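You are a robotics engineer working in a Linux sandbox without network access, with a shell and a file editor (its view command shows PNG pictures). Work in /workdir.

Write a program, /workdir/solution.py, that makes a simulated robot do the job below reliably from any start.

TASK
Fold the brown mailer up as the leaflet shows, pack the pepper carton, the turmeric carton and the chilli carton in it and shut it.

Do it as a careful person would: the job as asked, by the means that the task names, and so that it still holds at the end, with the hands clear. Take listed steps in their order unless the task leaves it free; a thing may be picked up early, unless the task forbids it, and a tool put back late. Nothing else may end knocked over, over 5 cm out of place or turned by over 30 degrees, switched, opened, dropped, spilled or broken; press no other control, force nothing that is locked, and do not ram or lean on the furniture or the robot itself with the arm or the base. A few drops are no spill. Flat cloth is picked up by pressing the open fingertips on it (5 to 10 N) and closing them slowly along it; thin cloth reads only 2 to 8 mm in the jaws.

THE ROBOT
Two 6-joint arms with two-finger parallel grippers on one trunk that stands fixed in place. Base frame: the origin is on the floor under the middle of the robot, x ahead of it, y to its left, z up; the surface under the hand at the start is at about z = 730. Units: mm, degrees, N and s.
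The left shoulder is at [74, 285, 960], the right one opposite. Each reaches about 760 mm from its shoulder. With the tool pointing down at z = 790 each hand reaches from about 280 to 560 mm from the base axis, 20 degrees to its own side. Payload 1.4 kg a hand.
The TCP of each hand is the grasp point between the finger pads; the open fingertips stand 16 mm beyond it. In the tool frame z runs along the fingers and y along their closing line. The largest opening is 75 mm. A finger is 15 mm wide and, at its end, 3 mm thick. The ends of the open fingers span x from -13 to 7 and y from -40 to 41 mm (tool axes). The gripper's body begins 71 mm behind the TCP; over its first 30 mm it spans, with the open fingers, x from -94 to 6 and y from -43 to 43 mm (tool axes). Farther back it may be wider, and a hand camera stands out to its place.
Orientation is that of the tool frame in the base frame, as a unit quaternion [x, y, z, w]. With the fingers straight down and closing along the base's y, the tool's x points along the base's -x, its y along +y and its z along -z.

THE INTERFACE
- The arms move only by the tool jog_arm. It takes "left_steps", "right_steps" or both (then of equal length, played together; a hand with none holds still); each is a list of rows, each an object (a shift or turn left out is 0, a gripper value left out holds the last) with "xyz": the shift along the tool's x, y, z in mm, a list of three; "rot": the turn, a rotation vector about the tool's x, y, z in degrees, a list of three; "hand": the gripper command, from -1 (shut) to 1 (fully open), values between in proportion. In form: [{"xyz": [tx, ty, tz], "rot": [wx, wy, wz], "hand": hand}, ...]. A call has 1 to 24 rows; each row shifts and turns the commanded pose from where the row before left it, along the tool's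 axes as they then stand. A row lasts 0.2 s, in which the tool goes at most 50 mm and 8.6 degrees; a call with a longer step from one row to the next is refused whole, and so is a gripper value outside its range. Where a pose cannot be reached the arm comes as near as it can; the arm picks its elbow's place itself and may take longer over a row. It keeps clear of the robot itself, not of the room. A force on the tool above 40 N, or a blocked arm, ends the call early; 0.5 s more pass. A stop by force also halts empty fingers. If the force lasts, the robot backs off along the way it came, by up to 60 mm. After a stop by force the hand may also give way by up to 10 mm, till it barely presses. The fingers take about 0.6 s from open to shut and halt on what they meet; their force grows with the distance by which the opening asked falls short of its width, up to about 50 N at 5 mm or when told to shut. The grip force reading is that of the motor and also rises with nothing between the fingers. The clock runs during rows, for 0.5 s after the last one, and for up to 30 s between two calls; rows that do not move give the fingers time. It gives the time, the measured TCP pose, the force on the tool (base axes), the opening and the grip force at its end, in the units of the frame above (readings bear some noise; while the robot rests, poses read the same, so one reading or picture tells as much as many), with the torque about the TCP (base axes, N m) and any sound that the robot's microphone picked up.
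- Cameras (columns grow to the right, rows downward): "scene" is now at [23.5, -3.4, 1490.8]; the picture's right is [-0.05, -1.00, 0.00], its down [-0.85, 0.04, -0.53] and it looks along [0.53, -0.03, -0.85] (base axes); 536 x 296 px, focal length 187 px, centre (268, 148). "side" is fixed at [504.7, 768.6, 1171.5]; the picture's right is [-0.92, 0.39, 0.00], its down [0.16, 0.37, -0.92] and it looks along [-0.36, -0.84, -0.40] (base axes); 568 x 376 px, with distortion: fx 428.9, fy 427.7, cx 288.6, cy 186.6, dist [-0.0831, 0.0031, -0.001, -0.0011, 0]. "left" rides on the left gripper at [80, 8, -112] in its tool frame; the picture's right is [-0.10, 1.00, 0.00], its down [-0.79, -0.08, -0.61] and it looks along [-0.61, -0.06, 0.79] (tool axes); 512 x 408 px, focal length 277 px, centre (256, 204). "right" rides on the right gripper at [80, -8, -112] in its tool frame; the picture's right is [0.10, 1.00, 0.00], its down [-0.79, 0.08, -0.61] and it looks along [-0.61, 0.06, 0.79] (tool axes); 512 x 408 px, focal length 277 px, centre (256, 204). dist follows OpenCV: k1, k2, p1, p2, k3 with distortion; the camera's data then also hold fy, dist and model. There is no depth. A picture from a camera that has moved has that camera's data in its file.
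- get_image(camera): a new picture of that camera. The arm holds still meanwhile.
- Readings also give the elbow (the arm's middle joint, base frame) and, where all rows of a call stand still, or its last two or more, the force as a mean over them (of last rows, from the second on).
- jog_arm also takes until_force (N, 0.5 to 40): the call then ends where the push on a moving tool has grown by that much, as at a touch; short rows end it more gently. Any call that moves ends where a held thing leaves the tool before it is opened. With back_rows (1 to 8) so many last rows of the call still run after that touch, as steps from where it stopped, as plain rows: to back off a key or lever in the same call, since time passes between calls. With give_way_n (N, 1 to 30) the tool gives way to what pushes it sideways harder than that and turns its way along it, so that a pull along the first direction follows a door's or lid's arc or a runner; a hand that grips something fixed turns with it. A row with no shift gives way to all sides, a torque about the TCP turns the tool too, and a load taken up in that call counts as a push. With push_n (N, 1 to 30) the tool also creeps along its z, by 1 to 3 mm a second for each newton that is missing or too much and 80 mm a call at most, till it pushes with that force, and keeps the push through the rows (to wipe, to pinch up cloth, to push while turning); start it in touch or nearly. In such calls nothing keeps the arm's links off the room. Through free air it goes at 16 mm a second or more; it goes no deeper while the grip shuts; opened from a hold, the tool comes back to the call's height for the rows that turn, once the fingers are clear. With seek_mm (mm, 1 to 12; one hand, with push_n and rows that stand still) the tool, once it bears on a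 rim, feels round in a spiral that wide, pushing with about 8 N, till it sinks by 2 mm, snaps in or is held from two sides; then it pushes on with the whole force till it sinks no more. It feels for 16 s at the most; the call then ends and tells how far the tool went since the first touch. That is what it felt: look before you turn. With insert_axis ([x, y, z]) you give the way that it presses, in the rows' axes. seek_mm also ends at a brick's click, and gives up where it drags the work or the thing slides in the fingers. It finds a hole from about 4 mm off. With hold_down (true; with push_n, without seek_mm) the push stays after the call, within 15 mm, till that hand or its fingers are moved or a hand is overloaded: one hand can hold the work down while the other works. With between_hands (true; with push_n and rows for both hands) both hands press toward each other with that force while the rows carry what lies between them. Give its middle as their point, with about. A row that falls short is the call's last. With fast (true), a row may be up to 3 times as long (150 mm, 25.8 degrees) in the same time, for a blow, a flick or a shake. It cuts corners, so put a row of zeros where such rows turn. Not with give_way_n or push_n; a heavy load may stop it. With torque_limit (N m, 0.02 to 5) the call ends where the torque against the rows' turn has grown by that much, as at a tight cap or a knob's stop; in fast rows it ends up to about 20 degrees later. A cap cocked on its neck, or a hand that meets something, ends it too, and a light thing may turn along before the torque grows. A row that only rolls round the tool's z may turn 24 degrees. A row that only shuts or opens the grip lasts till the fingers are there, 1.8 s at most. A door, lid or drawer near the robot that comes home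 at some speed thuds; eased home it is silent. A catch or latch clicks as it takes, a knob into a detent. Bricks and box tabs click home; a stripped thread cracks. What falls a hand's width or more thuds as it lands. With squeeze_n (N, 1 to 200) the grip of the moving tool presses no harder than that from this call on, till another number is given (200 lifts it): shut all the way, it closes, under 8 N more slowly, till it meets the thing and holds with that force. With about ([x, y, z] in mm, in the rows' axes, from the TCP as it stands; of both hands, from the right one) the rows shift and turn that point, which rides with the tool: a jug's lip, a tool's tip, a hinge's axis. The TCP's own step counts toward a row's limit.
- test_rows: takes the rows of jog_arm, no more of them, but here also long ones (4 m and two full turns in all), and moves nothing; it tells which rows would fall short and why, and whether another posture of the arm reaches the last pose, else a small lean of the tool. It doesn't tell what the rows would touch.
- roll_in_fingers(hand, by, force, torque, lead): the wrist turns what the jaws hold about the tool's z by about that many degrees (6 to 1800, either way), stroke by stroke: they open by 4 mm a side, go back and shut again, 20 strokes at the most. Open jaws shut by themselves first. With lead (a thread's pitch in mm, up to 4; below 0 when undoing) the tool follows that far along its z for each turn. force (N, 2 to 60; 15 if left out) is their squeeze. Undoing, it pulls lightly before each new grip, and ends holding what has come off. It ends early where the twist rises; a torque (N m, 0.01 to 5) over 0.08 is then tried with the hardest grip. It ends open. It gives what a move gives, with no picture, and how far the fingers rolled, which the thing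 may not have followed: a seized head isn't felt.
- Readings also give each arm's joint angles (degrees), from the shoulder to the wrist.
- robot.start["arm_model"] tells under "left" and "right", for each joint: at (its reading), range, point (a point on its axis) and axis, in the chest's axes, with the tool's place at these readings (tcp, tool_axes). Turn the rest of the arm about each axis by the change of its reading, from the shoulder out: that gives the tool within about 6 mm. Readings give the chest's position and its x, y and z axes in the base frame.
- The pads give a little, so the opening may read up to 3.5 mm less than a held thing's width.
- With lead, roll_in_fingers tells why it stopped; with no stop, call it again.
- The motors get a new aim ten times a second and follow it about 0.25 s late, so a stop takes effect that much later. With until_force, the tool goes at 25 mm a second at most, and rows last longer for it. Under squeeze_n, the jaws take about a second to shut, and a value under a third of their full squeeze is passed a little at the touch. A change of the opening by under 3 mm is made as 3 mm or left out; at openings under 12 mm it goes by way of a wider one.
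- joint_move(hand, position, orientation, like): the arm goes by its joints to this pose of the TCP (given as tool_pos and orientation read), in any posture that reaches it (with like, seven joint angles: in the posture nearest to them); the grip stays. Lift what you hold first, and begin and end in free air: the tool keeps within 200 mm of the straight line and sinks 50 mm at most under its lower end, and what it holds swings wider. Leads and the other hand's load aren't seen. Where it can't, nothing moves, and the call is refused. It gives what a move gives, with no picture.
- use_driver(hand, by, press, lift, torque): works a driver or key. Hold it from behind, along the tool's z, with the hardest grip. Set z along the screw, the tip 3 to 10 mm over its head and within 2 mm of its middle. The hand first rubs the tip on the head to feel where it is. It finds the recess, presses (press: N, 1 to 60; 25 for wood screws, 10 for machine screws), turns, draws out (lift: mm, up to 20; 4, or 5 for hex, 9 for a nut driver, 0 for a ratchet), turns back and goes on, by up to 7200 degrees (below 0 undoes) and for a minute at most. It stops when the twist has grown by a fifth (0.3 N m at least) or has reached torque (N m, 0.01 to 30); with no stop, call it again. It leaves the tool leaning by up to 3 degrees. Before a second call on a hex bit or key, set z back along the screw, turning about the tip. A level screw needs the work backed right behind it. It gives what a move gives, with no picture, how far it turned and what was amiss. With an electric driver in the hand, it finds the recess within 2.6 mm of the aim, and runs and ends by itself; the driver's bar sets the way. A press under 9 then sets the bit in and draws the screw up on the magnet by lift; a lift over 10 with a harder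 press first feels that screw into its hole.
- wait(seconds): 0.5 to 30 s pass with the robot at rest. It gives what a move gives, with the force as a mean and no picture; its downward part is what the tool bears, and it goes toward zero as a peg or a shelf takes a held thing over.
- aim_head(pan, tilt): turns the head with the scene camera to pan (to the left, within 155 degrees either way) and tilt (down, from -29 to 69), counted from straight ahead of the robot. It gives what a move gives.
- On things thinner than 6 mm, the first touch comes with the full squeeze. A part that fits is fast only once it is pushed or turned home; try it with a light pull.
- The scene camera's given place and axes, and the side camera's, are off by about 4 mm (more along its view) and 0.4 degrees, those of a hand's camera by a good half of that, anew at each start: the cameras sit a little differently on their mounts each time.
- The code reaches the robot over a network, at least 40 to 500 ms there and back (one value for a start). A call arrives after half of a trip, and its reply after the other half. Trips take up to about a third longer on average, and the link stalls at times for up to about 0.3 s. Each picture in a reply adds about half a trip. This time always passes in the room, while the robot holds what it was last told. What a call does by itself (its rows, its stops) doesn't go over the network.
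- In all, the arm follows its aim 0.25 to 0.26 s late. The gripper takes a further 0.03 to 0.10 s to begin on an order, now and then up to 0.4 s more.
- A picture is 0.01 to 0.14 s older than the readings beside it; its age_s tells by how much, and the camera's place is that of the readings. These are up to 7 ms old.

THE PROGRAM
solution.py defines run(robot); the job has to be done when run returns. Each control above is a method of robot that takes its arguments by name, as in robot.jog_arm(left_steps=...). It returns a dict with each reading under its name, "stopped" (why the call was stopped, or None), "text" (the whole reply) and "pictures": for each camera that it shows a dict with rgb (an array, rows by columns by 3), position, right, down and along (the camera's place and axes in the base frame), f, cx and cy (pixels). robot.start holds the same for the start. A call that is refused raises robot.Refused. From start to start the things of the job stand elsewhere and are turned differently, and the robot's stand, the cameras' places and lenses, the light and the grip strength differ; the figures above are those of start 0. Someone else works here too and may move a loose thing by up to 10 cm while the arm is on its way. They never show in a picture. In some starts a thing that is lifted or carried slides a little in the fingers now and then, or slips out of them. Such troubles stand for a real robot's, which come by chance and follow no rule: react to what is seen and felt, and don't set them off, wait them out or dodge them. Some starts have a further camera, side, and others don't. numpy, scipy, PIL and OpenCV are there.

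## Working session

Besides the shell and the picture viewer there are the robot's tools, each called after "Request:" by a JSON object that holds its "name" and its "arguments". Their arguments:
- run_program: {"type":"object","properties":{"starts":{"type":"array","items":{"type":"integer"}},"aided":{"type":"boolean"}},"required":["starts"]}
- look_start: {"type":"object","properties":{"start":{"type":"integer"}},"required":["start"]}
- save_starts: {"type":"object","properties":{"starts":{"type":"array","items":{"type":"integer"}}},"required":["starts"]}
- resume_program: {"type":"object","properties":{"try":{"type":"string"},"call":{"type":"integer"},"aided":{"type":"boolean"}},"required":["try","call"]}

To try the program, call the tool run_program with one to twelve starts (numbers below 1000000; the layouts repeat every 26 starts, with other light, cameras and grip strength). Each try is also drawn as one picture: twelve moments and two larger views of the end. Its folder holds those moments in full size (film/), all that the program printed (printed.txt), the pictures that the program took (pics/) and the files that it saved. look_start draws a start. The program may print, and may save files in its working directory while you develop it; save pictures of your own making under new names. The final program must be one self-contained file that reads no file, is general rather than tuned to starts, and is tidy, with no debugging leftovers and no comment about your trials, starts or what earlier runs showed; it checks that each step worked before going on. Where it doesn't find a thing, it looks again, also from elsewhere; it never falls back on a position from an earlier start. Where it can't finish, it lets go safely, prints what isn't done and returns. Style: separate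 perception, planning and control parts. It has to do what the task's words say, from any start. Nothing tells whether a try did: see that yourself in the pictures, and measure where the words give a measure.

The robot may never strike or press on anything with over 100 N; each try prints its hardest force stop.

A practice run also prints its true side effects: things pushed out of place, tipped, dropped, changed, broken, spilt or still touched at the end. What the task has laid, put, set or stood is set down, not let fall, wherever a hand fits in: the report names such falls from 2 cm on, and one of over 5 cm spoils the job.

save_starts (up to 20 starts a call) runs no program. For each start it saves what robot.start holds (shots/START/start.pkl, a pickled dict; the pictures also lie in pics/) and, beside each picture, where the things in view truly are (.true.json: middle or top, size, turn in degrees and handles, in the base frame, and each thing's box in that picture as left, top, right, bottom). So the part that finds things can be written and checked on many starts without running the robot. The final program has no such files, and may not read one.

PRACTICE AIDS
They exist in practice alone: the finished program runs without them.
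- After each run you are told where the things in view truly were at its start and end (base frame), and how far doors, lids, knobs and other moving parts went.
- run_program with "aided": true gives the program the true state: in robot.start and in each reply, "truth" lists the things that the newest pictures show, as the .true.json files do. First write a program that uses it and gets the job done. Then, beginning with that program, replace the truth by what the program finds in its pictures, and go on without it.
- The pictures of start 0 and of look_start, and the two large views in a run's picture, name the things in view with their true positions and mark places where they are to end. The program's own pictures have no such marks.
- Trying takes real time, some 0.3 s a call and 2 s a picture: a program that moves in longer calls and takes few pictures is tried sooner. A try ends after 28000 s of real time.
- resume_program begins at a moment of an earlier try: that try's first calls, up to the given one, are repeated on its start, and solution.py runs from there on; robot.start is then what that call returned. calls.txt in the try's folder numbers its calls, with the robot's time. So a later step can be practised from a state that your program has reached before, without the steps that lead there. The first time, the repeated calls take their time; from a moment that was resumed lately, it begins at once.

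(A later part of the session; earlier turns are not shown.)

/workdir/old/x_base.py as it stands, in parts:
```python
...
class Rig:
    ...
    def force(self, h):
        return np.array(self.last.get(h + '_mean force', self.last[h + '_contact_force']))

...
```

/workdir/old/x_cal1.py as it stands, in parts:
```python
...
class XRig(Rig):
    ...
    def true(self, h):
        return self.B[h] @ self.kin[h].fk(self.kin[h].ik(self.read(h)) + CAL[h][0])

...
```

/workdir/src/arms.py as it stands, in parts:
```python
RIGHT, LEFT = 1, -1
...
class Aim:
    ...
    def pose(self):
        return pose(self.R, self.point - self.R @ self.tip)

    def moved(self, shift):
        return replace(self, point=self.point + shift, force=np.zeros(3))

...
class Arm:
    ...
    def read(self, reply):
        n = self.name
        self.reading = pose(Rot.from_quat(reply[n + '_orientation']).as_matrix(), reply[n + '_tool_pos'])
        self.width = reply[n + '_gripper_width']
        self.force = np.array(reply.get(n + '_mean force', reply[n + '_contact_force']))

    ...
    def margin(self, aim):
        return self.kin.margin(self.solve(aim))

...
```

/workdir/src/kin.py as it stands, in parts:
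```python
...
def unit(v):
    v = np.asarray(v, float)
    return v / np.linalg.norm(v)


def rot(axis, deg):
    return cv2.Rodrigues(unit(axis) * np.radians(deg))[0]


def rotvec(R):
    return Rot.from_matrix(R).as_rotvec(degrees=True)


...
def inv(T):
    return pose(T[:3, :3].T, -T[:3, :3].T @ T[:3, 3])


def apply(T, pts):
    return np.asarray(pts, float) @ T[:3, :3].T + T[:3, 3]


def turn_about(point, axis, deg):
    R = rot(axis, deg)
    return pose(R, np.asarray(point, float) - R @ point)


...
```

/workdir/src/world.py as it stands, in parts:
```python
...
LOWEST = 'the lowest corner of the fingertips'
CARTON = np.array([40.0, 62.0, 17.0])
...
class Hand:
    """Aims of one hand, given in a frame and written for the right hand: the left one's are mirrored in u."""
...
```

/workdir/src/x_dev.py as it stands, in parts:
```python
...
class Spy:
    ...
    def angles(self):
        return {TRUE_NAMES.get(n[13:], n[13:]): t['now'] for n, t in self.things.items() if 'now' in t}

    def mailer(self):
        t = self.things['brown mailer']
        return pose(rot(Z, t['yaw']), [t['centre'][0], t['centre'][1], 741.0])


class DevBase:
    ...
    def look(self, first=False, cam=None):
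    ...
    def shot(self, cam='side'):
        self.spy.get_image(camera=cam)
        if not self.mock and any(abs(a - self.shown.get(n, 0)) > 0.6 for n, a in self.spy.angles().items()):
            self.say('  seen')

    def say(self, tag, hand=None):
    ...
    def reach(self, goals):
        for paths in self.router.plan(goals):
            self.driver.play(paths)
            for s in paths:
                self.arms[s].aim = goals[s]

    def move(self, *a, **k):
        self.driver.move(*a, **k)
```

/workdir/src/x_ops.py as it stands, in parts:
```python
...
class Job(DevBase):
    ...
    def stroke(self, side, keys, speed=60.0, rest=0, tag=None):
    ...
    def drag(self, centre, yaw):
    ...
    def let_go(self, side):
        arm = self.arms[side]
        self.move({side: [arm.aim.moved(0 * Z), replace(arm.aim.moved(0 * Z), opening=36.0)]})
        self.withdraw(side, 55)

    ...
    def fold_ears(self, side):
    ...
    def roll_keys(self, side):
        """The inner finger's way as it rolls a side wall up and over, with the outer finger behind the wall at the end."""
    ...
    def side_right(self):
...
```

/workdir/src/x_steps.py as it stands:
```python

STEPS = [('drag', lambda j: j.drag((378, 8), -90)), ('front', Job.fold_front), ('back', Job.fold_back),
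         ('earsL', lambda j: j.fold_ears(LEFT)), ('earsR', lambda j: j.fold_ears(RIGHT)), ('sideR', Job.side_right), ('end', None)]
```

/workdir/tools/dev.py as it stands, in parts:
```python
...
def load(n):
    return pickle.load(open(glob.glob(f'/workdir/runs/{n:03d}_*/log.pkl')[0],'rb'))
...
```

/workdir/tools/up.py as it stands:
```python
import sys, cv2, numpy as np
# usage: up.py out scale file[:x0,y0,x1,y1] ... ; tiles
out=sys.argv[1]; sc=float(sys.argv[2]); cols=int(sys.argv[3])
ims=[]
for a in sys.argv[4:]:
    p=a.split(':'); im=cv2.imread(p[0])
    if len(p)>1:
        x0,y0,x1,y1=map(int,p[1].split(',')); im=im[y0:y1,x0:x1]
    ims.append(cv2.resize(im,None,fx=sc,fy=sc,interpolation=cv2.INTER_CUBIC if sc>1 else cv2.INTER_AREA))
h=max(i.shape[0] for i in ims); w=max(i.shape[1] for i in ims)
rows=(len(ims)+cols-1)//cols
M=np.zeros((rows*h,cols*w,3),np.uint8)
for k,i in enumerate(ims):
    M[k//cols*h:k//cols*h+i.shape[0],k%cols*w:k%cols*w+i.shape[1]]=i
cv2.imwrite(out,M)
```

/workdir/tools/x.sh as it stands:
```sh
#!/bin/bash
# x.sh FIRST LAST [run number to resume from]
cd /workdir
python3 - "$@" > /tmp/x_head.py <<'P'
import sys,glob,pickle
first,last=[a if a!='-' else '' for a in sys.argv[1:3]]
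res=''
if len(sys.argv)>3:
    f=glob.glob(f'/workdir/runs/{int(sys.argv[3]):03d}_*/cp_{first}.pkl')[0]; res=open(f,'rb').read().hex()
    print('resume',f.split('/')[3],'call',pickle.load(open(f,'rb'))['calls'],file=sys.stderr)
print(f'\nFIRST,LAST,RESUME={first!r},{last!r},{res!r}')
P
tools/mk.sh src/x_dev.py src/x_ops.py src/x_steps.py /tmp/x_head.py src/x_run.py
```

```bash
cd /workdir && cat src/x_ops.py tools/mock.py tools/opt.py
```

```text
def polar(hand, hinge, out):
    """Aims about a level crease: radius, fold angle and the push that the crease needs."""
    hinge, out = np.array([*hinge, 0.0]), np.array([*out, 0.0])

    def at(radius, angle, push=0.0, **style):
        c, s = np.cos(np.radians(angle)), np.sin(np.radians(angle))
        return hand(*(hinge + radius * (c * out + s * Z)), force=push * (c * Z - s * out), **style)
    return at


class Job(DevBase):
    def hand(self, side, **style):
        return Hand(self.world.mailer, side, **style)

    def stroke(self, side, keys, speed=60.0, rest=0, tag=None):
        if self.mock:
            for k, key in enumerate(keys):
                self.move({side: key.aim}, speed=speed)
                self.world.angles.update(key.angles)
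                self.spy.robot.t -= 0.9 * (k > 0)
                self.say(f'{tag}.{k}')
            return
        self.move({side: [key.aim for key in keys]}, speed=speed, rest=rest)
        for key in keys:
            self.world.angles.update(key.angles)
        self.say(tag, self.hand(side))

    def press(self, hand, u, v, others=None, force=15.0):
        """One hand presses the card down, while the other may go to its place."""
        press = hand(u, v, 1, force=(0, 0, -force), tip=LOWEST)
        self.reach({hand.side: press.moved(-20 * press.R[:, 2]), **(others or {})})
        self.move({hand.side: [press.moved(-3 * press.R[:, 2]), press]}, speed=45)
        self.say('hold', hand)

    def withdraw(self, side, way=25):
        arm = self.arms[side]
        back = -arm.aim.R[:, 2]
        aims = [arm.aim.moved(part * way * unit(d)) for part in (1, 0.6, 0.3) for d in (back, back + Z, Z)]
        self.move({side: next((aim for aim in aims if arm.margin(aim) > 1), aims[-1])}, speed=120)

    def touch(self, side, aim):
        """Sets a fingertip down on what is under an aim, and tells how far from there it came to rest."""
        self.move({side: [aim.moved(5 * Z), aim.moved(-9 * Z)]}, speed=40, rest=1)
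        self.say('touch', self.hand(side))
        return self.arms[side].where()[2] - aim.point[2]

    def drag(self, centre, yaw):
        M = self.world.mailer
        turn = wrap(yaw - np.degrees(np.arctan2(M[1, 0], M[0, 0])))
        shift = np.array([*centre, M[2, 3]]) - M[:3, 3]
        frames = [pose(rot(Z, turn * t) @ M[:3, :3], M[:3, 3] + shift * t) for t in np.linspace(0, 1.2, 7)]
        at = lambda F, s, z, **k: Hand(F, s, camera=-70, lean=(0, -6), tip=(7, 0, 16))(108, 0, z, **k)
        self.reach({s: at(M, s, 22) for s in self.arms})
        ways = {}
        for s in self.arms:
            ways[s] = [at(M, s, 3), at(M, s, 1, force=(0, 0, -8))]
            for F0, F1 in zip(frames, frames[1:]):
                aim = at(F1, s, 1, force=(0, 0, -8))
                ways[s].append(replace(aim, force=aim.force + 3 * unit(aim.point - at(F0, s, 1).point)))
        self.move(ways, speed=40, rest=2)
        self.say('dragged', [Hand(frames[-1], s) for s in self.arms])
        self.move({s: at(frames[-1], s, 25) for s in self.arms})
        self.world.mailer = pose(rot(Z, yaw), [*centre, 741])
        self.look()

    def fold_front(self):
        hand = self.hand(RIGHT, lean=(5, -16), camera=0, tip=(2, 0, 16))
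        at = polar(hand, (70, -46), (0, -1))
        fold = lambda a, r=39: Key(at(r, a), {'front': a})
        keys = [Key(hand(70, -114, 18)), Key(hand(70, -112, -9)), Key(hand(70, -87, -8)), fold(10), fold(32)]
        keys += [fold(a) for a in (55, 75, 95, 115, 135, 148, 158)]
        self.press(self.hand(LEFT, lean=(30, 15), camera=-44), -10, 24, {RIGHT: keys[0].aim})
        self.stroke(RIGHT, keys[1:3], speed=40, tag='under')
        self.stroke(RIGHT, keys[3:6], speed=40, tag='lift')
        self.stroke(RIGHT, keys[6:], rest=1, tag='over')
        self.shot('side')
        self.stroke(RIGHT, [fold(140), fold(115), fold(90), Key(at(45, 60), {'front': 88})], speed=100, tag='free')
        self.withdraw(LEFT, 60)
        self.shot('right'); self.shot('left')
        self.look()

    def pinch(self, side, u, others=None, lean=15):
        """Takes the standing front wall between the fingers, and gives aims that roll the mailer to raise its far side."""
        hand = self.hand(side, lean=(lean, 0), camera=0, tip=(0, 0, 0))
        edge = apply(self.world.mailer, [side * 85, 0, 0])

        def grip(roll=0.0, lift=0.0, height=36, opening=0.0):
            aim, T = hand(u, -46, height, opening=opening), turn_about(edge, self.world.mailer[:3, 1], side * roll)
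            return replace(aim, point=apply(T, aim.point) + lift * Z, R=T[:3, :3] @ aim.R)

        self.reach({side: grip(height=80, opening=36), **(others or {})})
        self.move({side: [grip(opening=36), grip()]}, rest=2)
        self.say('pinched', hand)
        return grip

    def fold_back(self):
        hand = self.hand(RIGHT, lean=(54, -4), camera=-90, tip=(4, 0, 16))
        at = polar(hand, (52, 46), (0, 1))
        key = lambda point, lean, back, lid, wing: Key(hand(*point, lean=lean), {'back': back, 'lid': lid, 'wingR': wing})
        grip = self.pinch(LEFT, 40, {RIGHT: hand(142, 150, 22)})
        self.move({LEFT: grip(10, 2), RIGHT: hand(138, 150, 7)})
        self.move({RIGHT: hand(100, 150, 6)}, speed=60)
        self.move({LEFT: [grip(), grip(opening=30), grip(height=80, opening=30)]})
        self.say('under', hand)
        self.press(self.hand(LEFT, lean=(40, -6), camera=-140), 66, -8)
        self.stroke(RIGHT, [key((78, 149, 12), (54, -4), 12, 5, 28), key((54, 143, 28), (54, -2), 25, 8, 44), key((52, 128, 56), (53, 2), 38, 12, 40)], speed=60, tag='b40')
        self.shot('side')
        if not self.mock and self.spy.angles()['back'] < 15:
            raise Trouble('not under')
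        fold = lambda r, a, push, lean, back, lid: Key(at(r, a, push, lean=lean), {'back': back, 'lid': lid})
        rise = [key((52, 104, 76), (52, 6), 52, 16, 28), fold(78, 66, 2, (50, 10), 62, 12), fold(76, 85, 2.2, (46, 12), 80, 14), fold(75, 105, 2.5, (40, 10), 100, 10)]
        self.stroke(RIGHT, rise + [fold(74, 114, 2.5, (36, 8), 110, 6)], speed=70, tag='b110')
        self.stroke(RIGHT, [fold(76, 85, 0, (46, 12), 80, 0), fold(78, 62, 0, (50, 10), 62, 0), key((52, 110, 50), (52, 6), 58, 0, 25)], speed=120, tag='rest')
        flap = self.hand(LEFT, lean=(40, -8), camera=-140)
        self.move({LEFT: [flap(78, -14, 14, tip=LOWEST), flap(130, -10, 12, tip=LOWEST), flap(130, -10, 1, force=(0, 0, -15), tip=LOWEST)]}, speed=70)
        self.say('flap', flap)
        self.stroke(RIGHT, rise[1:] + [fold(72, 125, 3, (30, 6), 120, 8)], speed=80, tag='b120')
        self.stroke(RIGHT, [fold(60, 143, 4, (20, 3), 140, 6), fold(48, 156, 6, (14, 0), 152, 0), fold(46, 164, 8, (12, 0), 158, -5)], speed=40, rest=1, tag='b157')
        self.shot('side')
        self.stroke(RIGHT, [fold(48, 140, 0, (24, 5), 135, 0), fold(46, 110, 0, (42, 10), 108, 0), fold(44, 85, 0, (48, 14), 85, 0), fold(44, 60, 0, (48, 14), 80, 0),
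                            Key(hand(135, 78, 45, lean=(48, 14)))], speed=100, tag='free')
        self.withdraw(LEFT, 50)
        self.shot('side')
        self.look()

    def hold_wall(self, side, others=None):
        """Pinches the front wall, sets the mailer on its work place and holds it down there."""
        grip = lambda frame, z, **k: Hand(frame, side, lean=(36, 0), camera=0, tip=(0, 0, 0))(56, -46, z, **k)
        above = grip(self.world.mailer, 38, opening=40)
        self.reach({side: above.moved(-50 * above.R[:, 2]), **(others or {})})
        self.move({side: [above, grip(self.world.mailer, 38)]}, rest=2)
        self.world.mailer = pose(rot(Z, -90), [378, 8, 741])
        self.move({side: [grip(self.world.mailer, 38), grip(self.world.mailer, 38, force=(0, 0, -8))]}, speed=40)
        self.world.angles['front'] = 90
        self.say('wall', self.hand(side))
        self.look()

    def let_go(self, side):
        arm = self.arms[side]
        self.move({side: [arm.aim.moved(0 * Z), replace(arm.aim.moved(0 * Z), opening=36.0)]})
        self.withdraw(side, 55)

    def ear_keys(self, side, wall):
        """A fingertip's way round an ear's crease. The back wall gives as its ear is pressed onto it."""
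        ear, s = wall[0] + 'ear' + SUFFIX[side], 1 if wall == 'back' else -1
        hand, rest = self.hand(side), self.world.angles[wall]
        table = {'front': [(-45, 0, 34, (28, -3), 0), (0, 0, 36, (32, -3), 0), (45, 0, 38, (38, 0), 0), (90, 0, 40, (38, 0), 0),
                           (130, 0, 41, (34, 0), -10), (168, 0, 39, (32, 0), -20)],
                 'back': [(-48, 0, 29, (42, 8), -90), (0, 2, 29, (44, 4), -90), (45, 10, 29, (50, -14), -92), (90, 2, 29, (44, -38), -96),
                          (125, -10, 29, (8, -46), -96), (158, -22, 29, (6, -46), -96)]}[wall]
        keys = []
        for angle, give, radius, lean, camera in table:
            frame = panel_frames({wall: rest + give, wall[0] + 'earR': angle})[wall[0] + 'earR']
            point = apply(frame, [83 + radius, s * (70 if wall == 'back' else 73), -4])
            keys.append(Key(hand(*point, force=frame[:3, 2] * max(angle, 0) / 70, lean=lean, camera=camera), {wall: rest + give, ear: max(angle, 0)}))
        return keys

    def fold_ears(self, side):
        if self.arms[side].aim.force.any():
            self.let_go(side)
        self.hold_wall(-side)
        for wall in ('back', 'front'):
            keys, rest = self.ear_keys(side, wall), self.world.angles[wall]
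            first = keys[0].aim
            self.reach({side: first.moved(-35 * first.R[:, 2])})
            self.stroke(side, keys[:4], speed=70, tag=wall + 'ear90')
            self.stroke(side, keys[4:], speed=70, rest=1, tag=wall + 'ear')
            self.shot('side')
            ear = wall[0] + 'ear' + SUFFIX[side]
            out = keys[4].aim
            self.stroke(side, [keys[4], Key(out.moved(-60 * out.R[:, 2]), {wall: rest, ear: 85})], speed=100, tag='free')
        self.look()

    def roll_keys(self, side):
        """The inner finger's way as it rolls a side wall up and over, with the outer finger behind the wall at the end."""
        hand, S = self.hand(side, camera=-90), SUFFIX[side]

        def key(outer, over, lean, opening=0.0, at=178):
            frame = panel_frames({'outerR': outer, 'topR': over / 2, 'innerR': over / 2})['innerR']
            aim = hand(*apply(frame, [at, -6, -2]), force=frame[:3, 2] * min(over, 80) / 35, lean=lean, opening=opening, tip=(0, opening / 2 + 1, 16))
            return Key(aim, {'outer' + S: outer, 'top' + S: over / 2, 'inner' + S: over / 2})

        return [key(8, 6, (45, -10)), key(22, 20, (45, -14)), key(45, 41, (42, -20)), key(68, 60, (34, -26), 20), key(85, 80, (24, -28), 50),
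                key(86, 110, (20, -28), 50), Key(hand(79, -6, 27, lean=(10, -28), opening=26), {'top' + S: 70, 'inner' + S: 70}),
                Key(hand(83, -6, 22, lean=(0, -28)), {'outer' + S: 90, 'top' + S: 90, 'inner' + S: 90})]

    def side_right(self):
        hand = self.hand(RIGHT, camera=-90, lean=(45, -10))
        self.reach({RIGHT: hand(222, -12, 20)})
        keys = self.roll_keys(RIGHT)
        self.stroke(RIGHT, [Key(hand(212, -12, -14)), Key(hand(180, -10, -8))], speed=50, tag='under')
        self.stroke(RIGHT, keys[:6], speed=70, tag='s110')
        hand = self.hand(RIGHT, camera=-90, lean=(0, -28))

        def tell(tag):
            self.spy.get_image(camera='left')
            a = self.spy.angles()
            print(tag, 'width', self.arms[RIGHT].width, [a.get(n) for n in ('outerR', 'topR', 'innerR', 'back', 'front', 'fearR', 'bearR')], self.arms[RIGHT].force, self.spy.last.get('right_grasp_force'))
        go = lambda *aims, rest=2: self.move({RIGHT: list(aims)}, speed=40, rest=rest)
        go(keys[6].aim, hand(81, -6, 26, opening=22), hand(83, -6, 26), rest=3)
        tell('shut')
        go(hand(83, -6, 26, lean=(-12, -28)))
        tell('tilt12')
        go(hand(81, -6, 26, lean=(-22, -28)))
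        tell('tilt22')
        go(hand(81, -6, 26, lean=(-12, -28), opening=26))
        tell('open')
        if self.mock or self.spy.angles()['topR'] + self.spy.angles()['innerR'] < 172:
            go(hand(83, -6, 30, opening=26), hand(83, -6, 30), rest=3)
            tell('shut')
            go(hand(83, -6, 30, opening=7))
            tell('light')
            go(hand(83, -6, 14, opening=7))
            tell('down')
            go(hand(83, -6, 14, opening=26))
            tell('open')
        self.look()


SUFFIX = {RIGHT: 'R', LEFT: 'L'}
# kinematic mock: plays solution.py, reports clearances at each mark and draws them
import sys,os,copy,pickle,json,glob,time
sys.path.insert(0,'/workdir/tools')
import numpy as np, geo
from dev import tile
G={'__name__':'sol'}; exec(compile(open('/workdir/solution.py').read(),'solution.py','exec'),G); globals().update({k:v for k,v in G.items() if not k.startswith('__')})
NAMES=[f'f{i}' for i in range(6) for s in 'ab']+['body','motor','cam','rod','j5','l4','j4','fore']
class Mock:
    class Refused(Exception): pass
    def __init__(s,n=1):
        s.start=pickle.load(open(f'/workdir/shots/{n}/start.pkl','rb'))
        T={}
        for f in glob.glob(f'/workdir/shots/{n}/pics/*.true.json'):
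            for t in json.load(open(f))['things']: T[t['name']]=t
        s.truth=s.start['truth']=list(T.values())
        s.T={h:pose(Rot.from_quat(s.start[h+'_orientation']).as_matrix(),s.start[h+'_tool_pos']) for h in ('left','right')}
        s.w={h:75 for h in s.T}; s.t=0; s.n=0; s.worst={}; s.ims=[]; s.tags=[]
    def attach(s,job): s.job=job
    def low(s,k,v,info):
        if k not in s.worst or v<s.worst[k][0]: s.worst[k]=(v,info)
    def check(s):
        S={}
        for a in s.job.arms.values():
            q=a.kin.ik(s.T[a.name]); S[a.name]=so=a.solids(q,s.w[a.name]); p,r=so.beads()
            room=np.minimum(q-a.kin.limits[:,0],a.kin.limits[:,1]-q); room[2]-=20
            s.low(a.name[0]+'m',room.min(),f'j{room.argmin()+1}')
            s.low(a.name[0]+'plat',(PLATFORM.distances(p)-r).min(),'')
            s.low(a.name[0]+'floor',(p[:,2]-r)[so.owner>=10].min()-740,'')
        p,r=S['left'].beads(); d=S['right'].distances(p)-r; s.low('arms',d.min(),NAMES[d.min(1).argmin()]); s.S=S
    def mark(s,tag):
        s.check(); w=s.job.world; fr=panel_frames(w.angles); out=''
        for h,so in s.S.items():
            hits=[]
            for n,p in PANEL_POINTS.items():
                P=apply(w.mailer@fr[n],p); P=P[P[:,2]>745]
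                if len(P):
                    d=so.distances(P).min(1)
                    if d.min()<7: hits.append(f'{n}:{NAMES[d.argmin()]}:{d.min():.0f}')
            if hits: out+=f' {h[0]}[{" ".join(hits)}]'
        lim={'m':8,'plat':20,'floor':12,'arms':22}
        bad=' '.join(f'{k}={v[0]:.0f}{v[1]}' for k,v in s.worst.items() if v[0]<lim[k if k=='arms' else k[1:]])
        if out or bad or os.environ.get('ALL'): print(f'{s.n:3d} {s.t:4.0f}s {tag:14s}',out,'  !!'+bad if bad else ''); s.worst={}
        if any(tag.startswith(a) for a in sys.argv[1:]):
            hands={a.name:(a.pose_at(a.kin.ik(s.T[a.name])),s.w[a.name]) for a in s.job.arms.values()}
            for eye in json.loads(os.environ.get('EYES','[[60,-520,330],[520,160,300]]')):
                s.ims.append(geo.scene(w.mailer,w.angles,hands,eye,tag,620,size=(480,400)))
    def reply(s):
        s.n+=1
        r=dict(time=s.t,stopped=None,text='',truth=s.truth)
        for h in s.T:
            r[h+'_tool_pos']=s.T[h][:3,3].tolist(); r[h+'_orientation']=Rot.from_matrix(s.T[h][:3,:3]).as_quat().tolist()
            r[h+'_contact_force']=[0,0,4.]; r[h+'_gripper_width']=s.w[h]; r[h+'_grasp_force']=0
        return r
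    def jog_arm(s,left_steps=None,right_steps=None,**k):
        S={h:v for h,v in (('left',left_steps),('right',right_steps)) if v}
        for i in range(len(next(iter(S.values())))):
            for h,v in S.items():
                assert np.linalg.norm(v[i]['xyz'])<=50 and np.linalg.norm(v[i]['rot'])<=8.6
                s.T[h]=s.T[h]@pose(from_rotvec(v[i].get('rot',[0,0,0])),v[i].get('xyz',[0,0,0]))
                if 'hand' in v[i]: s.w[h]=(v[i]['hand']+1)*37.5
            s.t+=.2; s.check()
        s.t+=.9
        return s.reply()
    def joint_move(s,hand,position,orientation,**k):
        s.T[hand]=pose(Rot.from_quat(orientation).as_matrix(),position); s.t+=1.5; return s.reply()
    def wait(s,seconds): s.t+=seconds; return s.reply()
    def aim_head(s,**k): return s.reply()
    def get_image(s,camera): s.n+=1; return dict(stopped=None,text='',truth=s.truth,pictures={camera:None})
os.chdir('/tmp'); m=Mock(int(os.environ.get('START',1)))
try: G['run'](m)
finally:
    if m.ims: tile(m.ims,4,'m')
print('time',round(m.t))
# offline helper: clearance breakdown and style search at the three work places
import sys,pickle,itertools; sys.path.insert(0,'/workdir/tools')
import numpy as np
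src=''.join(open(f'/workdir/src/{n}.py').read() for n in 'kin blank solid arms world route stage'.split())
src+='\nclass DevBase: pass\n'+open('/workdir/src/x_ops.py').read()
exec(compile(src,'core','exec'))
np.set_printoptions(suppress=True,precision=1,linewidth=170)
START=pickle.load(open('/workdir/shots/1/start.pkl','rb'))
ARMS={s:Arm(s,START) for s in (RIGHT,LEFT)}
W=World(); ST=Stager(ARMS,W)
PLACES=[pose(rot(Z,-90),[x,y,741]) for x,y in ((368,-52),(380,8),(415,44))]
NAMES=[f'f{i}' for i in range(6) for s in 'ab']+['body','motor','cam','rod','j5','l4','j4','fore']
def gaps(side,aim,M,angles,touch=(),free=2,other=None):
    arm=ARMS[side]; q=arm.solve(replace(aim,force=np.zeros(3)))
    if q is None: return {'reach':-99}
    room=np.minimum(q-arm.kin.limits[:,0],arm.kin.limits[:,1]-q); room[2]-=20
    so=arm.solids(q,aim.opening); p,r=so.beads()
    g={f'j{room.argmin()+1}':1.5*room.min(),'plat':(PLATFORM.distances(p)-r).min()-8,'floor':(p[:,2]-r)[so.owner>=6].min()-740+4}
    fr=panel_frames(angles)
    for n,P in PANEL_POINTS.items():
        P=apply(M@fr[n],P); P=P[P[:,2]>745]
        if len(P):
            d=so.distances(P).min(1); d[:6]+=5
            if n in touch: d[:free]=99
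            g[f'{n}:{NAMES[d.argmin()]}']=d.min()
    if other is not None:
        o=ARMS[-side]; qo=o.solve(replace(other,force=np.zeros(3)))
        g['arms']=-99 if qo is None else (o.solids(qo,other.opening).distances(p)-r).min()-10
    return g
def worst(items):
    out=[]
    for tag,g in items:
        out+=[(v,f'{tag}/{k}') for k,v in g.items()]
    out.sort(); return out
def tune(fn,seeds,steps,bonus=lambda x:0,places=PLACES,show=4,cap=20):
    def all_(x): return worst([(f'p{i}.{t}',g) for i,M in enumerate(places) for t,g in fn(x,M)])
    def score(x):
        v=np.minimum([w[0] for w in all_(x)[:12]],cap)
        return -4*np.log(np.exp(-v/4).sum())+bonus(x)
    res=sorted([climb(score,s,steps) for s in sorted(map(np.array,seeds),key=score)[-3:]],key=lambda r:-r[1])
    for x,v in res: print(np.round(x,0),f'{v:.1f}',' '.join(f'{n}={g:.0f}' for g,n in all_(x)[:show]))
    return res[0][0]
def show(fn,x,places=PLACES,n=8):
    print(x,' '.join(f'{t}={g:.0f}' for g,t in worst([(f'p{i}.{t}',g) for i,M in enumerate(places) for t,g in fn(np.array(x,float),M)])[:n]))

def job(M,angles):
    j=Job(); j.world=World(); j.world.mailer=M; j.world.angles.update(angles); j.arms=ARMS; return j
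def mirror(A): return {(k[:-1]+{'R':'L','L':'R'}[k[-1]] if k[-1] in 'RL' else k):v for k,v in A.items()}
def path_tune(make,seed,steps,touch=(),free=4,other=None,sides=(RIGHT,LEFT),places=None,cap=18,smooth=.012,rounds=2,sub=3,quiet=False):
    """make(i,x,M,side)->(aim,angles for the right hand); tunes x of each key."""
    places=places or PLACES[::2]; X=np.array(seed,float); n=len(X); touch=tuple(touch)+tuple(mirror({t:0 for t in touch}))
    def seg(i,X):
        out=[]
        for pi,M in enumerate(places):
            for s in sides:
                (a,A),(b,B)=make(i,X[i],M,s),make(i+1,X[i+1],M,s)
                for t in np.arange(0 if i==0 else 1,sub+1)/sub:
                    ang={k:A.get(k,0)+(B.get(k,0)-A.get(k,0))*t for k in {**A,**B}}
                    out.append((f'{i+t:.1f}p{pi}{"R" if s>0 else "L"}',gaps(s,a.towards(b,t),M,ang if s==RIGHT else mirror(ang),touch,free,other and other(M,-s))))
        return out
    def cost(i,X):
        v=np.minimum([min(g.values()) for _,g in seg(i,X)],cap)
        return np.exp(-v/4).mean()*90+smooth*((X[i+1]-X[i])**2).sum()/30
    C=[cost(i,X) for i in range(n-1)]; st=np.array(steps,float)
    for r in range(rounds):
        better=True
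        while better:
            better=False
            for i in range(n):
                for m in np.r_[np.diag(st),-np.diag(st)]:
                    if not m.any(): continue
                    while True:
                        Y=X.copy(); Y[i]+=m; ks=[k for k in (i-1,i) if 0<=k<n-1]; c=[cost(k,Y) for k in ks]
                        if sum(c)<sum(C[k] for k in ks)-.02:
                            X=Y; better=True
                            for k,v in zip(ks,c): C[k]=v
                        else: break
        st/=2
    print([tuple(int(round(v)) for v in x) for x in X],f'cost {sum(C):.1f}')
    print('   ',' | '.join(' '.join(f'{t}={g:.0f}' for g,t in worst(seg(i,X))[:1]) for i in range(n-1)))
    return X
```

```bash
cd /workdir && ls runs/027_start1 runs/027_start1/pics runs/027_start1/film && cat runs/027_start1/printed.txt | cut -c1-220 && cat tools/last.sh tools/dev.py && cat tools/geo.py | head -80
```

```text
runs/027_start1:
calls.txt
cp_sideR.pkl
film
film.png
log.pkl
pics
printed.txt
solution.py

runs/027_start1/film:
00_142s.png
01_142s.png
02_149s.png
03_149s.png
04_149s.png
05_149s.png
06_158s.png
07_158s.png
08_158s.png
09_158s.png
10_162s.png
11_162s.png

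runs/027_start1/pics:
091_left.json
091_left.png
093_left.json
093_left.png
095_side.json
095_side.png
== checkpoint sideR 60
#2 150s under M375,7,-90 front=90 fearR=92 innerL=1 topL=1 bearL=86 fearL=92 wingL=-1 outerR=8 topR=-9 back=58 innerR=-9 bearR=89 wingR=18 |r [188.9 -11.3 -14. ] F[ 5.  2. -3.]
#3 154s s110 M376,8,-89 outerR=90 topR=85 innerR=26 |r [54.8 -8.5 47.1] F[ 3. -2.  2.]
shut width 5.8 [90.0, 73.0, 107.3, 59.4, 89.3, 89.4, 89.4] [0.5 1.1 3.2] 38.1
   SOUND ['heard: click']
tilt12 width 9.9 [90.6, 90.5, 90.1, 59.4, 89.4, 89.9, 90.2] [-2.  -9.5  5.7] 52.1
TROUBLE right hand out of reach, approached as far as the arm can
#8 162s trouble M376,8,-90 fearR=90 topR=92 back=60 innerR=89 bearR=90
#!/bin/bash
# prints the last run's output and tiles its last n pictures
cd /workdir; date; d=$(ls -d runs/* | tail -1); echo $d; [ -n "$4" ] && cut -c1-220 $d/printed.txt | tail -$4; tail -1 $d/calls.txt; python3 tools/up.py v/a.png ${2:-1.2} ${3:-3} $(ls $d/pics/*.png | grep -v /000_ | tail -${1:-6})
import sys,pickle,glob; sys.path.insert(0,'/workdir/src')
from kin import *
np.set_printoptions(suppress=True,precision=2,linewidth=170)
def load(n):
    return pickle.load(open(glob.glob(f'/workdir/runs/{n:03d}_*/log.pkl')[0],'rb'))
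def campose(p):
    R=np.column_stack([p['right'],p['down'],p['along']]); U,_,V=np.linalg.svd(R)
    return pose(U@V,p['position'])
def Kof(p): return np.array([[p['f'],0,p['cx']],[0,p.get('fy',p['f']),p['cy']],[0,0,1.]])
def truthM(tr):
    t=[t for t in tr if t['name']=='brown mailer'][0]
    return pose(rot(Z,t['yaw']),t['centre'])
def ortho(p,C,s=2.0,box=(-230,-130,230,270),z=0.8):
    # C: camera in mailer frame
    W=inv(C); H=Kof(p)@np.column_stack([W[:3,0],W[:3,1],W[:3,3]+z*W[:3,2]])
    A=np.array([[1/s,0,box[0]],[0,-1/s,box[3]],[0,0,1]])
    return cv2.warpPerspective(p['rgb'],H@A,(int((box[2]-box[0])*s),int((box[3]-box[1])*s)),flags=cv2.WARP_INVERSE_MAP|cv2.INTER_LINEAR)
def tile(ims,cols,out,sc=1):
    ims=[cv2.resize(i,None,fx=sc,fy=sc,interpolation=cv2.INTER_CUBIC if sc>1 else cv2.INTER_AREA) if sc!=1 else i for i in ims]
    ims=[np.dstack([i]*3) if i.ndim==2 else i for i in ims]
    h=max(i.shape[0] for i in ims); w=max(i.shape[1] for i in ims)
    M=np.zeros(((len(ims)+cols-1)//cols*h,cols*w,3),np.uint8)
    for k,i in enumerate(ims): M[k//cols*h:k//cols*h+i.shape[0],k%cols*w:k%cols*w+i.shape[1]]=i
    cv2.imwrite('/workdir/v/'+out+'.png',M[...,::-1])
from dev import *
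exec(open('/workdir/src/blank.py').read())
from scipy.spatial import ConvexHull, cKDTree
st=pickle.load(open('/workdir/shots/1/start.pkl','rb'))
KIN={h:Kinematics(st['arm_model'][h],np.array(st['chest position'])) for h in ('left','right')}
def tool(z,xh):
    z=unit(z); x=unit(np.asarray(xh,float)-z*(np.asarray(xh,float)@z)); return np.column_stack([x,np.cross(z,x),z])
def boxp(x,y,z): return np.array([[a,b,c] for a in x for b in y for c in z],float)
def cyl(a,b,r,n=10):
    a,b=np.array(a,float),np.array(b,float); d=unit(b-a); e=unit(np.cross(d,[.3,.5,.81])); f=np.cross(d,e)
    t=np.arange(n)*2*np.pi/n; ring=r*(np.outer(np.cos(t),e)+np.outer(np.sin(t),f)); return np.r_[a+ring,b+ring]
SEC=[(16,-5,7,2.0),(-12,-16,7,6),(-32,-38,7,14.5),(-51,-70,7,23),(-66,-80,7,23)]
def hand_parts(h,w):
    P={}
    for s in (-1,1):
        for i,(a,b) in enumerate(zip(SEC,SEC[1:])):
            P[f'f{s}{i}']=np.r_[boxp(a[1:3],[s*w/2,s*(w/2+a[3])],[a[0]]),boxp(b[1:3],[s*w/2,s*(w/2+b[3])],[b[0]])]
    P['body']=boxp([-94,6],[-43,43],[-101,-66]); P['motor']=cyl([-44,0,-101],[-44,0,-195],30)
    c=np.array([80,8 if h=='left' else -8,-112]); P['cam']=c+boxp([-12,12],[-12,12],[-12,12]); P['rod']=cyl([-20,0,-125],c,4,5)
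    return P
def arm_parts(h,T,w):
    k=KIN[h]; q=k.ik(T); P={n:apply(T,p) for n,p in hand_parts(h,w).items()}
    if q is None: return P
    fr=k.frames(q); pt=[apply(f,p) for f,p in zip(fr,k.points)]; ax=[f[:3,:3]@a for f,a in zip(fr,k.axes)]
    W=apply(T,k.wrist); o=unit(pt[4]-W)
    P['j5']=cyl(W+o*30,W+o*90,29); P['j4']=cyl(pt[3]-ax[3]*35,pt[3]+ax[3]*35,30); P['l4']=cyl(pt[3],W+o*55,22)
    P['fore']=cyl(pt[2]+(pt[3]-pt[2])*.1,pt[3],33); P['upper']=cyl(pt[1],pt[2],35)
    return P
def surf(p,step=4):
    H=ConvexHull(p,qhull_options='QJ'); out=[]
    for s in H.simplices:
        a,b,c=p[s]; n=int(max(np.linalg.norm(b-a),np.linalg.norm(c-a),np.linalg.norm(c-b))/step)+1
        i,j=np.mgrid[0:n+1,0:n+1].reshape(2,-1); m=i+j<=n
        out.append(a+np.outer(i[m]/n,b-a)+np.outer(j[m]/n,c-a))
    return np.concatenate(out)
def sdist(pts,p):
    E=ConvexHull(p,qhull_options='QJ').equations
    return (pts@E[:,:3].T+E[:,3]).max(1)
PLAT=boxp([-200,162],[-430,430],[793,860])
def clearance(A,B,step=10):
    best=(1e9,None)
    S={n:surf(p,step) for n,p in A.items()}
    for m,q in B.items():
        E=ConvexHull(q,qhull_options='QJ').equations
        for n,pts in S.items():
            d=(pts@E[:,:3].T+E[:,3]).max(1).min()
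            if d<best[0]: best=(round(d,1),n,m)
    return best
def card_parts(M,ang):
    fr=panel_frames(ang)
    return {n:apply(M@fr[n],np.r_[PANELS[n][3]+[0,0,.75],PANELS[n][3]-[0,0,.75]]) for n in PANELS}
def render(groups,eye,at,f=900,size=(640,520),txt=''):
    z=unit(np.array(at,float)-eye); x=unit(np.cross(z,Z+[0,1e-3,0])); y=np.cross(z,x); W=inv(pose(np.column_stack([x,y,z]),eye))
    im=np.full((size[1],size[0],3),235,np.uint8); zb=np.full((size[1],size[0]),0.0)
    gy,gx=np.mgrid[0:size[1],0:size[0]]
    for parts,col in groups:
        for n,p in parts.items():
            H=ConvexHull(p,qhull_options='QJ'); c=apply(W,p)
            if c[:,2].min()<20: continue
            uv=c[:,:2]/c[:,2:]*f+np.array(size)/2
            for s,e in zip(H.simplices,H.equations):
                if e[:3]@eye+e[3]<0: continue
                t=uv[s]; x0,y0=np.maximum(t.min(0).astype(int),0); x1,y1=np.minimum(t.max(0).astype(int)+2,size)
                if x1<=x0 or y1<=y0: continue
                A=np.c_[t,np.ones(3)]
                if abs(np.linalg.det(A))<1e-3: continue
                B=np.linalg.inv(A); l=np.stack([gx[y0:y1,x0:x1],gy[y0:y1,x0:x1],np.ones((y1-y0,x1-x0))],-1)@B
                iz=l@(1/c[s,2]); m=(l.min(-1)>=-1e-3)&(iz>zb[y0:y1,x0:x1])
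                zb[y0:y1,x0:x1][m]=iz[m]; im[y0:y1,x0:x1][m]=np.array(col)*(.62+.38*(e[:3]@unit([.3,-.5,.8])))*(0.85+0.15*((hash(n)%7)/6))
    cv2.putText(im,txt,(4,16),0,.5,(0,0,0),1)
    return im
def scene(M,ang,hands,eye=(250,-420,330),txt='',f=900,at=(0,10,60),size=(640,520)):
    G=[(card_parts(M,ang),(230,180,110))]
    for h,(T,w) in hands.items(): G.append((arm_parts(h,T,w),(90,130,220) if h=='left' else (220,90,90)))
    return render(G,apply(M,eye),apply(M,at),f,size,txt)
def report(M,ang,hands):
    A={h:arm_parts(h,T,w) for h,(T,w) in hands.items()}; s=''
    for h in A:
        q=KIN[h].ik(hands[h][0])
        s+=f"{h[0]} m{KIN[h].margin(q):.0f} q{None if q is None else q.round(0)} plat{clearance({n:p for n,p in A[h].items() if n!='upper'},{'p':PLAT},15)[:2]} card{clearance(A[h],card_parts(M,ang),3) if ang is not None else ''}\n"
```

```bash
cd /workdir && cat tools/lay.py && python3 tools/lay.py && python3 - <<'E'
import json,glob
T={}
for f in glob.glob('shots/1/pics/*.true.json'):
    for t in json.load(open(f))['things']: T[t['name']]=t
for n,t in T.items():
    if 'now' not in t: print(t)
print([t for t in T.values() if 'now' in t][0])
E
```

```text
from dev import *
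import json
for n in range(26):
    T={}
    for f in glob.glob(f'/workdir/shots/{n}/pics/*.true.json'):
        for t in json.load(open(f))['things']: T[t['name']]=t
    b=T.get('sample parcel work board'); m=T['brown mailer']
    s=f"{n:2d} M{m['centre'][:2]} {m['yaw']:6.0f} "
    if b: s+=f"B{b['centre'][:2]} {b['yaw']} x+y={sum(b['centre'][:2]):.0f} "
    for c in ('pepper','turmeric','chilli'):
        t=T.get(c+' carton'); s+=f"{c[0]}{[int(a) for a in t['centre'][:2]]}{t['yaw']:.0f} " if t else '- '
    st=pickle.load(open(f'/workdir/shots/{n}/start.pkl','rb'))
    print(s,np.array(st['chest position']).round(0), [k for k in T if 'mailer' not in k and 'carton' not in k and 'board' not in k])
 0 M[237.0, -30.0]    -90 B[305.0, -30.0] -90.0 x+y=275 p[276, 310]-164 t[217, -333]-117 c[354, -392]95  [ -0.  -0. 960.] []
 1 M[401.0, 5.0]    -45 p[256, 248]-132 t[552, -187]-11 c[677, -146]-64  [  0.   0. 960.] []
 2 M[472.0, -66.0]    -45 p[385, 172]-72 t[704, -135]-22 c[714, -325]-17  [  0.  -0. 960.] []
 3 M[472.0, -66.0]    -45 B[520.0, -18.0] -45.0 x+y=502 p[310, 218]-2 t[591, -317]116 c[670, -124]160  [  0.   0. 960.] []
 4 M[472.0, -66.0]    -45 p[397, 173]-70 t[610, -318]28 c[689, -200]-80  [ -0.  -0. 960.] []
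 5 M[441.0, 36.0]    -25 B[520.0, 53.0] -45.0 x+y=573 p[313, 301]-17 t[615, -208]-98 c[750, -226]1  [ -0.  -0. 960.] []
 6 M[472.0, 5.0]    -45 B[520.0, 53.0] -45.0 x+y=573 p[269, 75]-117 t[670, -270]139 c[755, -199]-151  [  0.  -0. 960.] []
 7 M[401.0, -66.0]    -45 B[449.0, -18.0] -45.0 x+y=431 p[216, 96]106 t[538, -317]134 c[593, -133]124  [ -0.  -0. 960.] []
 8 M[472.0, 5.0]    -45 B[520.0, 53.0] -45.0 x+y=573 p[339, 243]-136 t[742, -218]161 c[639, -236]69  [  0.   0. 960.] []
 9 M[472.0, 5.0]    -45 B[520.0, 53.0] -45.0 x+y=573 p[313, 271]-69 t[637, -268]-89 c[715, -231]35  [ -0.   0. 960.] []
10 M[400.0, 29.0]   -171 B[449.0, -18.0] -45.0 x+y=431 p[184, 120]-130 t[544, -255]122 c[629, -329]107  [ -0.   0. 960.] []
11 M[435.0, -63.0]    -46 p[272, 220]31 t[694, -294]-10 c[658, -108]100  [ -0.  -0. 960.] []
12 M[401.0, 5.0]    -45 B[449.0, 53.0] -45.0 x+y=502 p[269, 255]-87 t[562, -238]147 c[467, -187]124  [ -0.   0. 960.] []
13 M[401.0, -66.0]    -45 B[449.0, -18.0] -45.0 x+y=431 p[216, 7]-156 t[617, -248]51 c[595, -140]114  [  0.  -0. 960.] []
14 M[432.0, -94.0]    -18 B[438.0, -10.0] -45.0 x+y=428 p[230, 196]140 t[706, -233]90 c[591, -336]142  [ -0.  -0. 960.] []
15 M[366.0, -30.0]    -45 p[209, 223]76 t[601, -270]161 c[641, -203]-148  [ -0.  -0. 960.] []
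16 M[401.0, 5.0]    -45 B[449.0, 53.0] -45.0 x+y=502 p[242, 271]150 t[604, -281]-44 c[632, -90]-102  [ -0.   0. 960.] []
17 M[348.0, -14.0]    -45 B[365.0, 63.0] -45.0 x+y=428 p[234, 255]75 t[630, -144]52 c[526, -233]124  [ -0.  -0. 960.] []
18 M[499.0, -104.0]    -47 B[487.0, 8.0] -45.0 x+y=495 p[331, 228]-5 t[676, -260]-31 c[768, -223]61  [  0.  -0. 960.] []
19 M[401.0, -66.0]    -45 p[339, 158]103 t[580, -308]59 c[676, -245]-128  [  0.   0. 960.] []
20 M[453.0, 17.0]    -45 B[501.0, 65.0] -45.0 x+y=566 p[248, 286]-171 t[707, -219]-176 c[738, -125]-68  [  0.   0. 960.] []
21 M[409.0, -74.0]    -45 B[457.0, -26.0] -45.0 x+y=431 p[229, 222]46 t[668, -263]-64 c[479, -267]117  [ -0.   0. 960.] []
22 M[472.0, 5.0]    -45 B[520.0, 53.0] -45.0 x+y=573 p[330, 288]-161 t[609, -233]159 c[763, -155]-72  [  0.  -0. 960.] []
23 M[472.0, -66.0]    -45 B[520.0, -18.0] -45.0 x+y=502 p[371, 169]134 t[725, -185]-118 c[712, -289]156  [  0.   0. 960.] []
24 M[436.0, -30.0]    -45 B[484.0, 18.0] -45.0 x+y=502 p[238, 180]-33 t[572, -260]92 c[666, -293]81  [ -0.   0. 960.] []
25 M[401.0, 5.0]    -45 B[449.0, 53.0] -45.0 x+y=502 p[210, 288]-141 t[602, -138]123 c[713, -145]73  [  0.  -0. 960.] []
{'name': 'brown mailer', 'centre': [401.0, 5.0, 741.0], 'size': [171.0, 92.0, 2.0], 'yaw': -45.0, 'tilt': 0, 'foot_top_z': [740.0, 742.0], 'box': [110, 94, 218, 204]}
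{'name': 'pepper carton', 'centre': [256.0, 248.0, 748.0], 'size': [40.0, 62.0, 17.0], 'yaw': -132.0, 'tilt': 0, 'foot_top_z': [740.0, 757.0], 'box': [292, 0, 358, 54]}
{'name': 'brown mailer inside', 'top': [404.0, 8.0, 742.0], 'size': [132.0, 66.0], 'yaw': -45.0}
{'name': 'turmeric carton', 'centre': [552.0, -187.0, 748.0], 'size': [40.0, 62.0, 17.0], 'yaw': -11.0, 'tilt': 0, 'foot_top_z': [740.0, 757.0], 'box': [65, 240, 106, 261]}
{'name': 'chilli carton', 'centre': [677.0, -146.0, 748.0], 'size': [40.0, 62.0, 17.0], 'yaw': -64.0, 'tilt': 0, 'foot_top_z': [740.0, 757.0]}
{'name': 'brown mailer front wall', 'centre': [350.0, -46.0, 741.0], 'moves': 'turns', 'axis': [-0.71, 0.71, 0.0], 'pivot': [368.0, -28.0, 741.0], 'now': 0.0, 'shut_open': [90.0, 0.0], 'box': [76, 69, 155, 184]}
```

```bash
cd /workdir && python3 - <<'E'
s=open('src/x_ops.py').read()
i=s.index('    def side_right(self):'); j=s.index("SUFFIX = {")
new='''    def rolled(self, aim, side, roll):
        """An aim that rides with the mailer as this is tipped over its bottom edge on one side."""
        T = turn_about(apply(self.world.mailer, [side * 85, 0, 0]), self.world.mailer[:3, 1], side * roll)
        return replace(aim, point=apply(T, aim.point) + 1.5 * Z, R=T[:3, :3] @ aim.R, force=np.zeros(3))

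    def roll_side(self, side):
        hand, held = self.hand(side, camera=-90, lean=(45, -10)), self.arms[-side].aim
        keys = self.roll_keys(side)
        self.reach({side: hand(228, -10, 24)})
        self.move({side: hand(214, -10, 7), -side: self.rolled(held, -side, 8)}, speed=50)
        self.move({side: hand(180, -8, 7)}, speed=60)
        self.move({side: [keys[0].aim, keys[1].aim], -side: [held.moved(0 * Z), held]}, speed=50)
        self.say('under', hand)
        self.stroke(side, keys[2:6], speed=70, tag='s110')
        self.world.angles.update(keys[-1].angles)
        hand = self.hand(side, camera=-90, lean=(0, -28))
        self.move({side: [keys[6].aim, hand(81, -6, 26, opening=22), hand(83, -6, 26)]}, speed=40, rest=3)
        self.say(f'shut {self.arms[side].width}', hand)
        self.let_go(-side)
        self.move({side: hand(83, -6, 26, lean=(-12, -28))}, speed=40, rest=2)
        self.say(f'tilt {self.arms[side].width}', hand)
        self.move({side: hand(83, -6, 26, force=(0, 0, -5))}, speed=40)
        self.shot('side')

    def carton_grip(self, side, name, u):
        """A hold on a carton across its width, and the same hold with the carton in its place in the mailer."""
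        arm, options = self.arms[side], []
        place = self.world.mailer @ pose(rot(Y, -np.sign(u) * 9), [u, 4, 10.5 + 3 * abs(np.sign(u))])
        for lean in (25, 32, 40):
            for half in (0, 180):
                aims = [Hand(frame, side, lean=(0, -lean), camera=-90, opening=opening)(0, -3, -3)
                        for frame, opening in ((self.world.cartons[name] @ pose(rot(Z, half)), 66), (place, 30))]
                room = min(self.stager.room(side, aim.moved(z * Z), []) for aim in aims for z in (0, 60))
                options.append((min(room, 12) - 0.1 * lean, aims))
        room, aims = max(options, key=lambda option: option[0])
        return aims if room > 3 else None

    def pull_carton(self, side, name, goal):
        """Draws a carton over the board with a fingertip on its top."""
        arm, start = self.arms[side], self.world.cartons[name][:3, 3]
        ahead = start - arm.kin.base
        frame = pose(rot(Z, np.degrees(np.arctan2(ahead[1], ahead[0])) - 90), [0, 0, self.world.board_z + CARTON[2]])
        at = lambda p, z, lean, **k: Hand(pose(frame[:3, :3], [*p[:2], frame[2, 3]]), side, lean=(0, -lean), camera=90, tip=LOWEST)(0, 0, z, **k)
        at = lambda p, z, lean, **k: Hand(pose(frame[:3, :3], [*p[:2], frame[2, 3]]), side, lean=(0, -lean), camera=-90, tip=LOWEST)(0, 0, z, **k)
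        lean = next(lean for lean in range(15, 70, 5) if min(arm.margin(at(start, z, lean)) for z in (-10, 30)) > 6 or lean == 65)
        print('pull lean', lean)
        self.reach({side: at(start, 25, lean)})
        pull = frame[:3, :3].T @ unit([*(goal - start[:2]), 0]) * [side, 1, 1]
        self.move({side: [at(start, 3, lean), at(start, 0, lean, force=(0, 0, -5))]}, speed=40)
        self.move({side: at(goal, 0, min(lean, 35), force=1.5 * pull - 5 * Z)}, speed=90, rest=1)
        self.move({side: at(goal, 40, min(lean, 35))}, speed=120)
        self.world.cartons[name][:2, 3] = goal
        self.look(cam=arm.name)
        self.say(f'pulled {self.world.cartons[name][:3, 3]}')

    def pack(self, side, name, u):
        arm = self.arms[side]
        if arm.aim.force.any():
            self.let_go(side)
        self.reach({-side: self.rest(-side)})
        if not self.carton_grip(side, name, u):
            self.pull_carton(side, name, np.array([490.0, -190.0]))
        take, put = self.carton_grip(side, name, u)
        self.reach({side: take.moved(45 * Z)})
        self.look(cam=arm.name)
        take, put = self.carton_grip(side, name, u)
        self.move({side: [take.moved(20 * Z), take, replace(take, opening=30.0)]}, rest=2)
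        self.say(f'took {arm.width}')
        del self.world.cartons[name]
        self.move({side: replace(take.moved(60 * Z), opening=30.0)}, speed=120)
        self.reach({side: put.moved(75 * Z)})
        self.say(f'over {arm.width}')
        self.shot(arm.name)
        self.move({side: [put.moved(15 * Z), put.moved(-2 * Z)]}, speed=60, rest=1)
        self.say('down', self.hand(side))
        self.move({side: [replace(put.moved(-2 * Z), opening=47.0)]}, rest=2)
        self.move({side: replace(put.moved(-70 * put.R[:, 2]), opening=47.0)}, speed=80)
        self.shot(arm.name)
        self.look()
        if not self.mock:
            T = inv(self.world.mailer) @ self.world.cartons[name]
            print(name, T[:3, 3], rotvec(T[:3, :3]))
        self.world.cartons.pop(name, None)

    def rest(self, side):
        return self.hand(side, lean=(25, -10), camera=-60, opening=60)(190, -30, 130)


'''
open('src/x_ops.py','w').write(s[:i]+new+s[j:])
open('src/x_steps.py','w').write('''

STEPS = [('drag', lambda j: j.drag((378, 8), -90)), ('front', Job.fold_front), ('back', Job.fold_back),
         ('earsL', lambda j: j.fold_ears(LEFT)), ('earsR', lambda j: j.fold_ears(RIGHT)),
         ('sideR', lambda j: j.roll_side(RIGHT)), ('sideL', lambda j: j.roll_side(LEFT)),
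         ('pepper', lambda j: j.pack(LEFT, 'pepper', -49)), ('turmeric', lambda j: j.pack(RIGHT, 'turmeric', 49)),
         ('chilli', lambda j: j.pack(RIGHT, 'chilli', 0)), ('end', None)]
''')
E
tools/x.sh sideR chilli 25 && python3 tools/mock.py down tilt
```

```text
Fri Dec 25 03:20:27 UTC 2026
== sideR
  4    8s under           l[front:f1:-3 fearL:f3:-2] 
  5   10s s110.0          r[innerR:f0:1] l[front:f1:-3 fearL:f3:-2] 
  6   10s s110.1          r[innerR:f0:4] l[front:f1:-3 fearL:f3:-2] 
  7   11s s110.2          r[innerR:f0:2] l[front:f1:-3 fearL:f3:-2] 
  8   12s s110.3          r[innerR:f0:-1] l[front:f1:-3 fearL:f3:-2] 
  9   15s shut 0.0        r[fearR:f0:-2 outerR:f1:-3 topR:f1:-3 innerR:f1:-2] l[front:f1:-3 fearL:f3:-2] 
 12   20s tilt 0.0        r[fearR:f1:-2 outerR:f0:-1 topR:f1:-3 innerR:f1:-2] 
== sideL
 18   29s under           r[fearR:f2:-2 outerR:f0:-1 topR:f2:-5 innerR:f2:-5] 
 19   31s s110.0          r[fearR:f2:-2 outerR:f0:-1 topR:f2:-5 innerR:f2:-5] l[innerL:f0:0] 
 20   32s s110.1          r[fearR:f2:-2 outerR:f0:-1 topR:f2:-5 innerR:f2:-5] l[innerL:f0:-0] 
 21   33s s110.2          r[fearR:f2:-2 outerR:f0:-1 topR:f2:-5 innerR:f2:-5] l[innerL:f0:2] 
 22   33s s110.3          r[fearR:f2:-2 outerR:f0:-1 topR:f2:-5 innerR:f2:-5] l[innerL:f0:3] 
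 23   37s shut 0.0        r[fearR:f2:-2 outerR:f0:-1 topR:f2:-5 innerR:f2:-5] l[fearL:f0:-2 outerL:f1:-2 topL:f1:-3 innerL:f1:-3]   !!arms=20j5
 26   41s tilt 0.0        l[fearL:f1:-2 outerL:f2:-1 topL:f1:-3 innerL:f1:-2]   !!arms=7body
== pepper
pull lean 65
TROUBLE the left hand does not reach [256. 247. 782.]
 31   47s trouble           !!arms=15j5
time 47resume 025_start1 call 60
```

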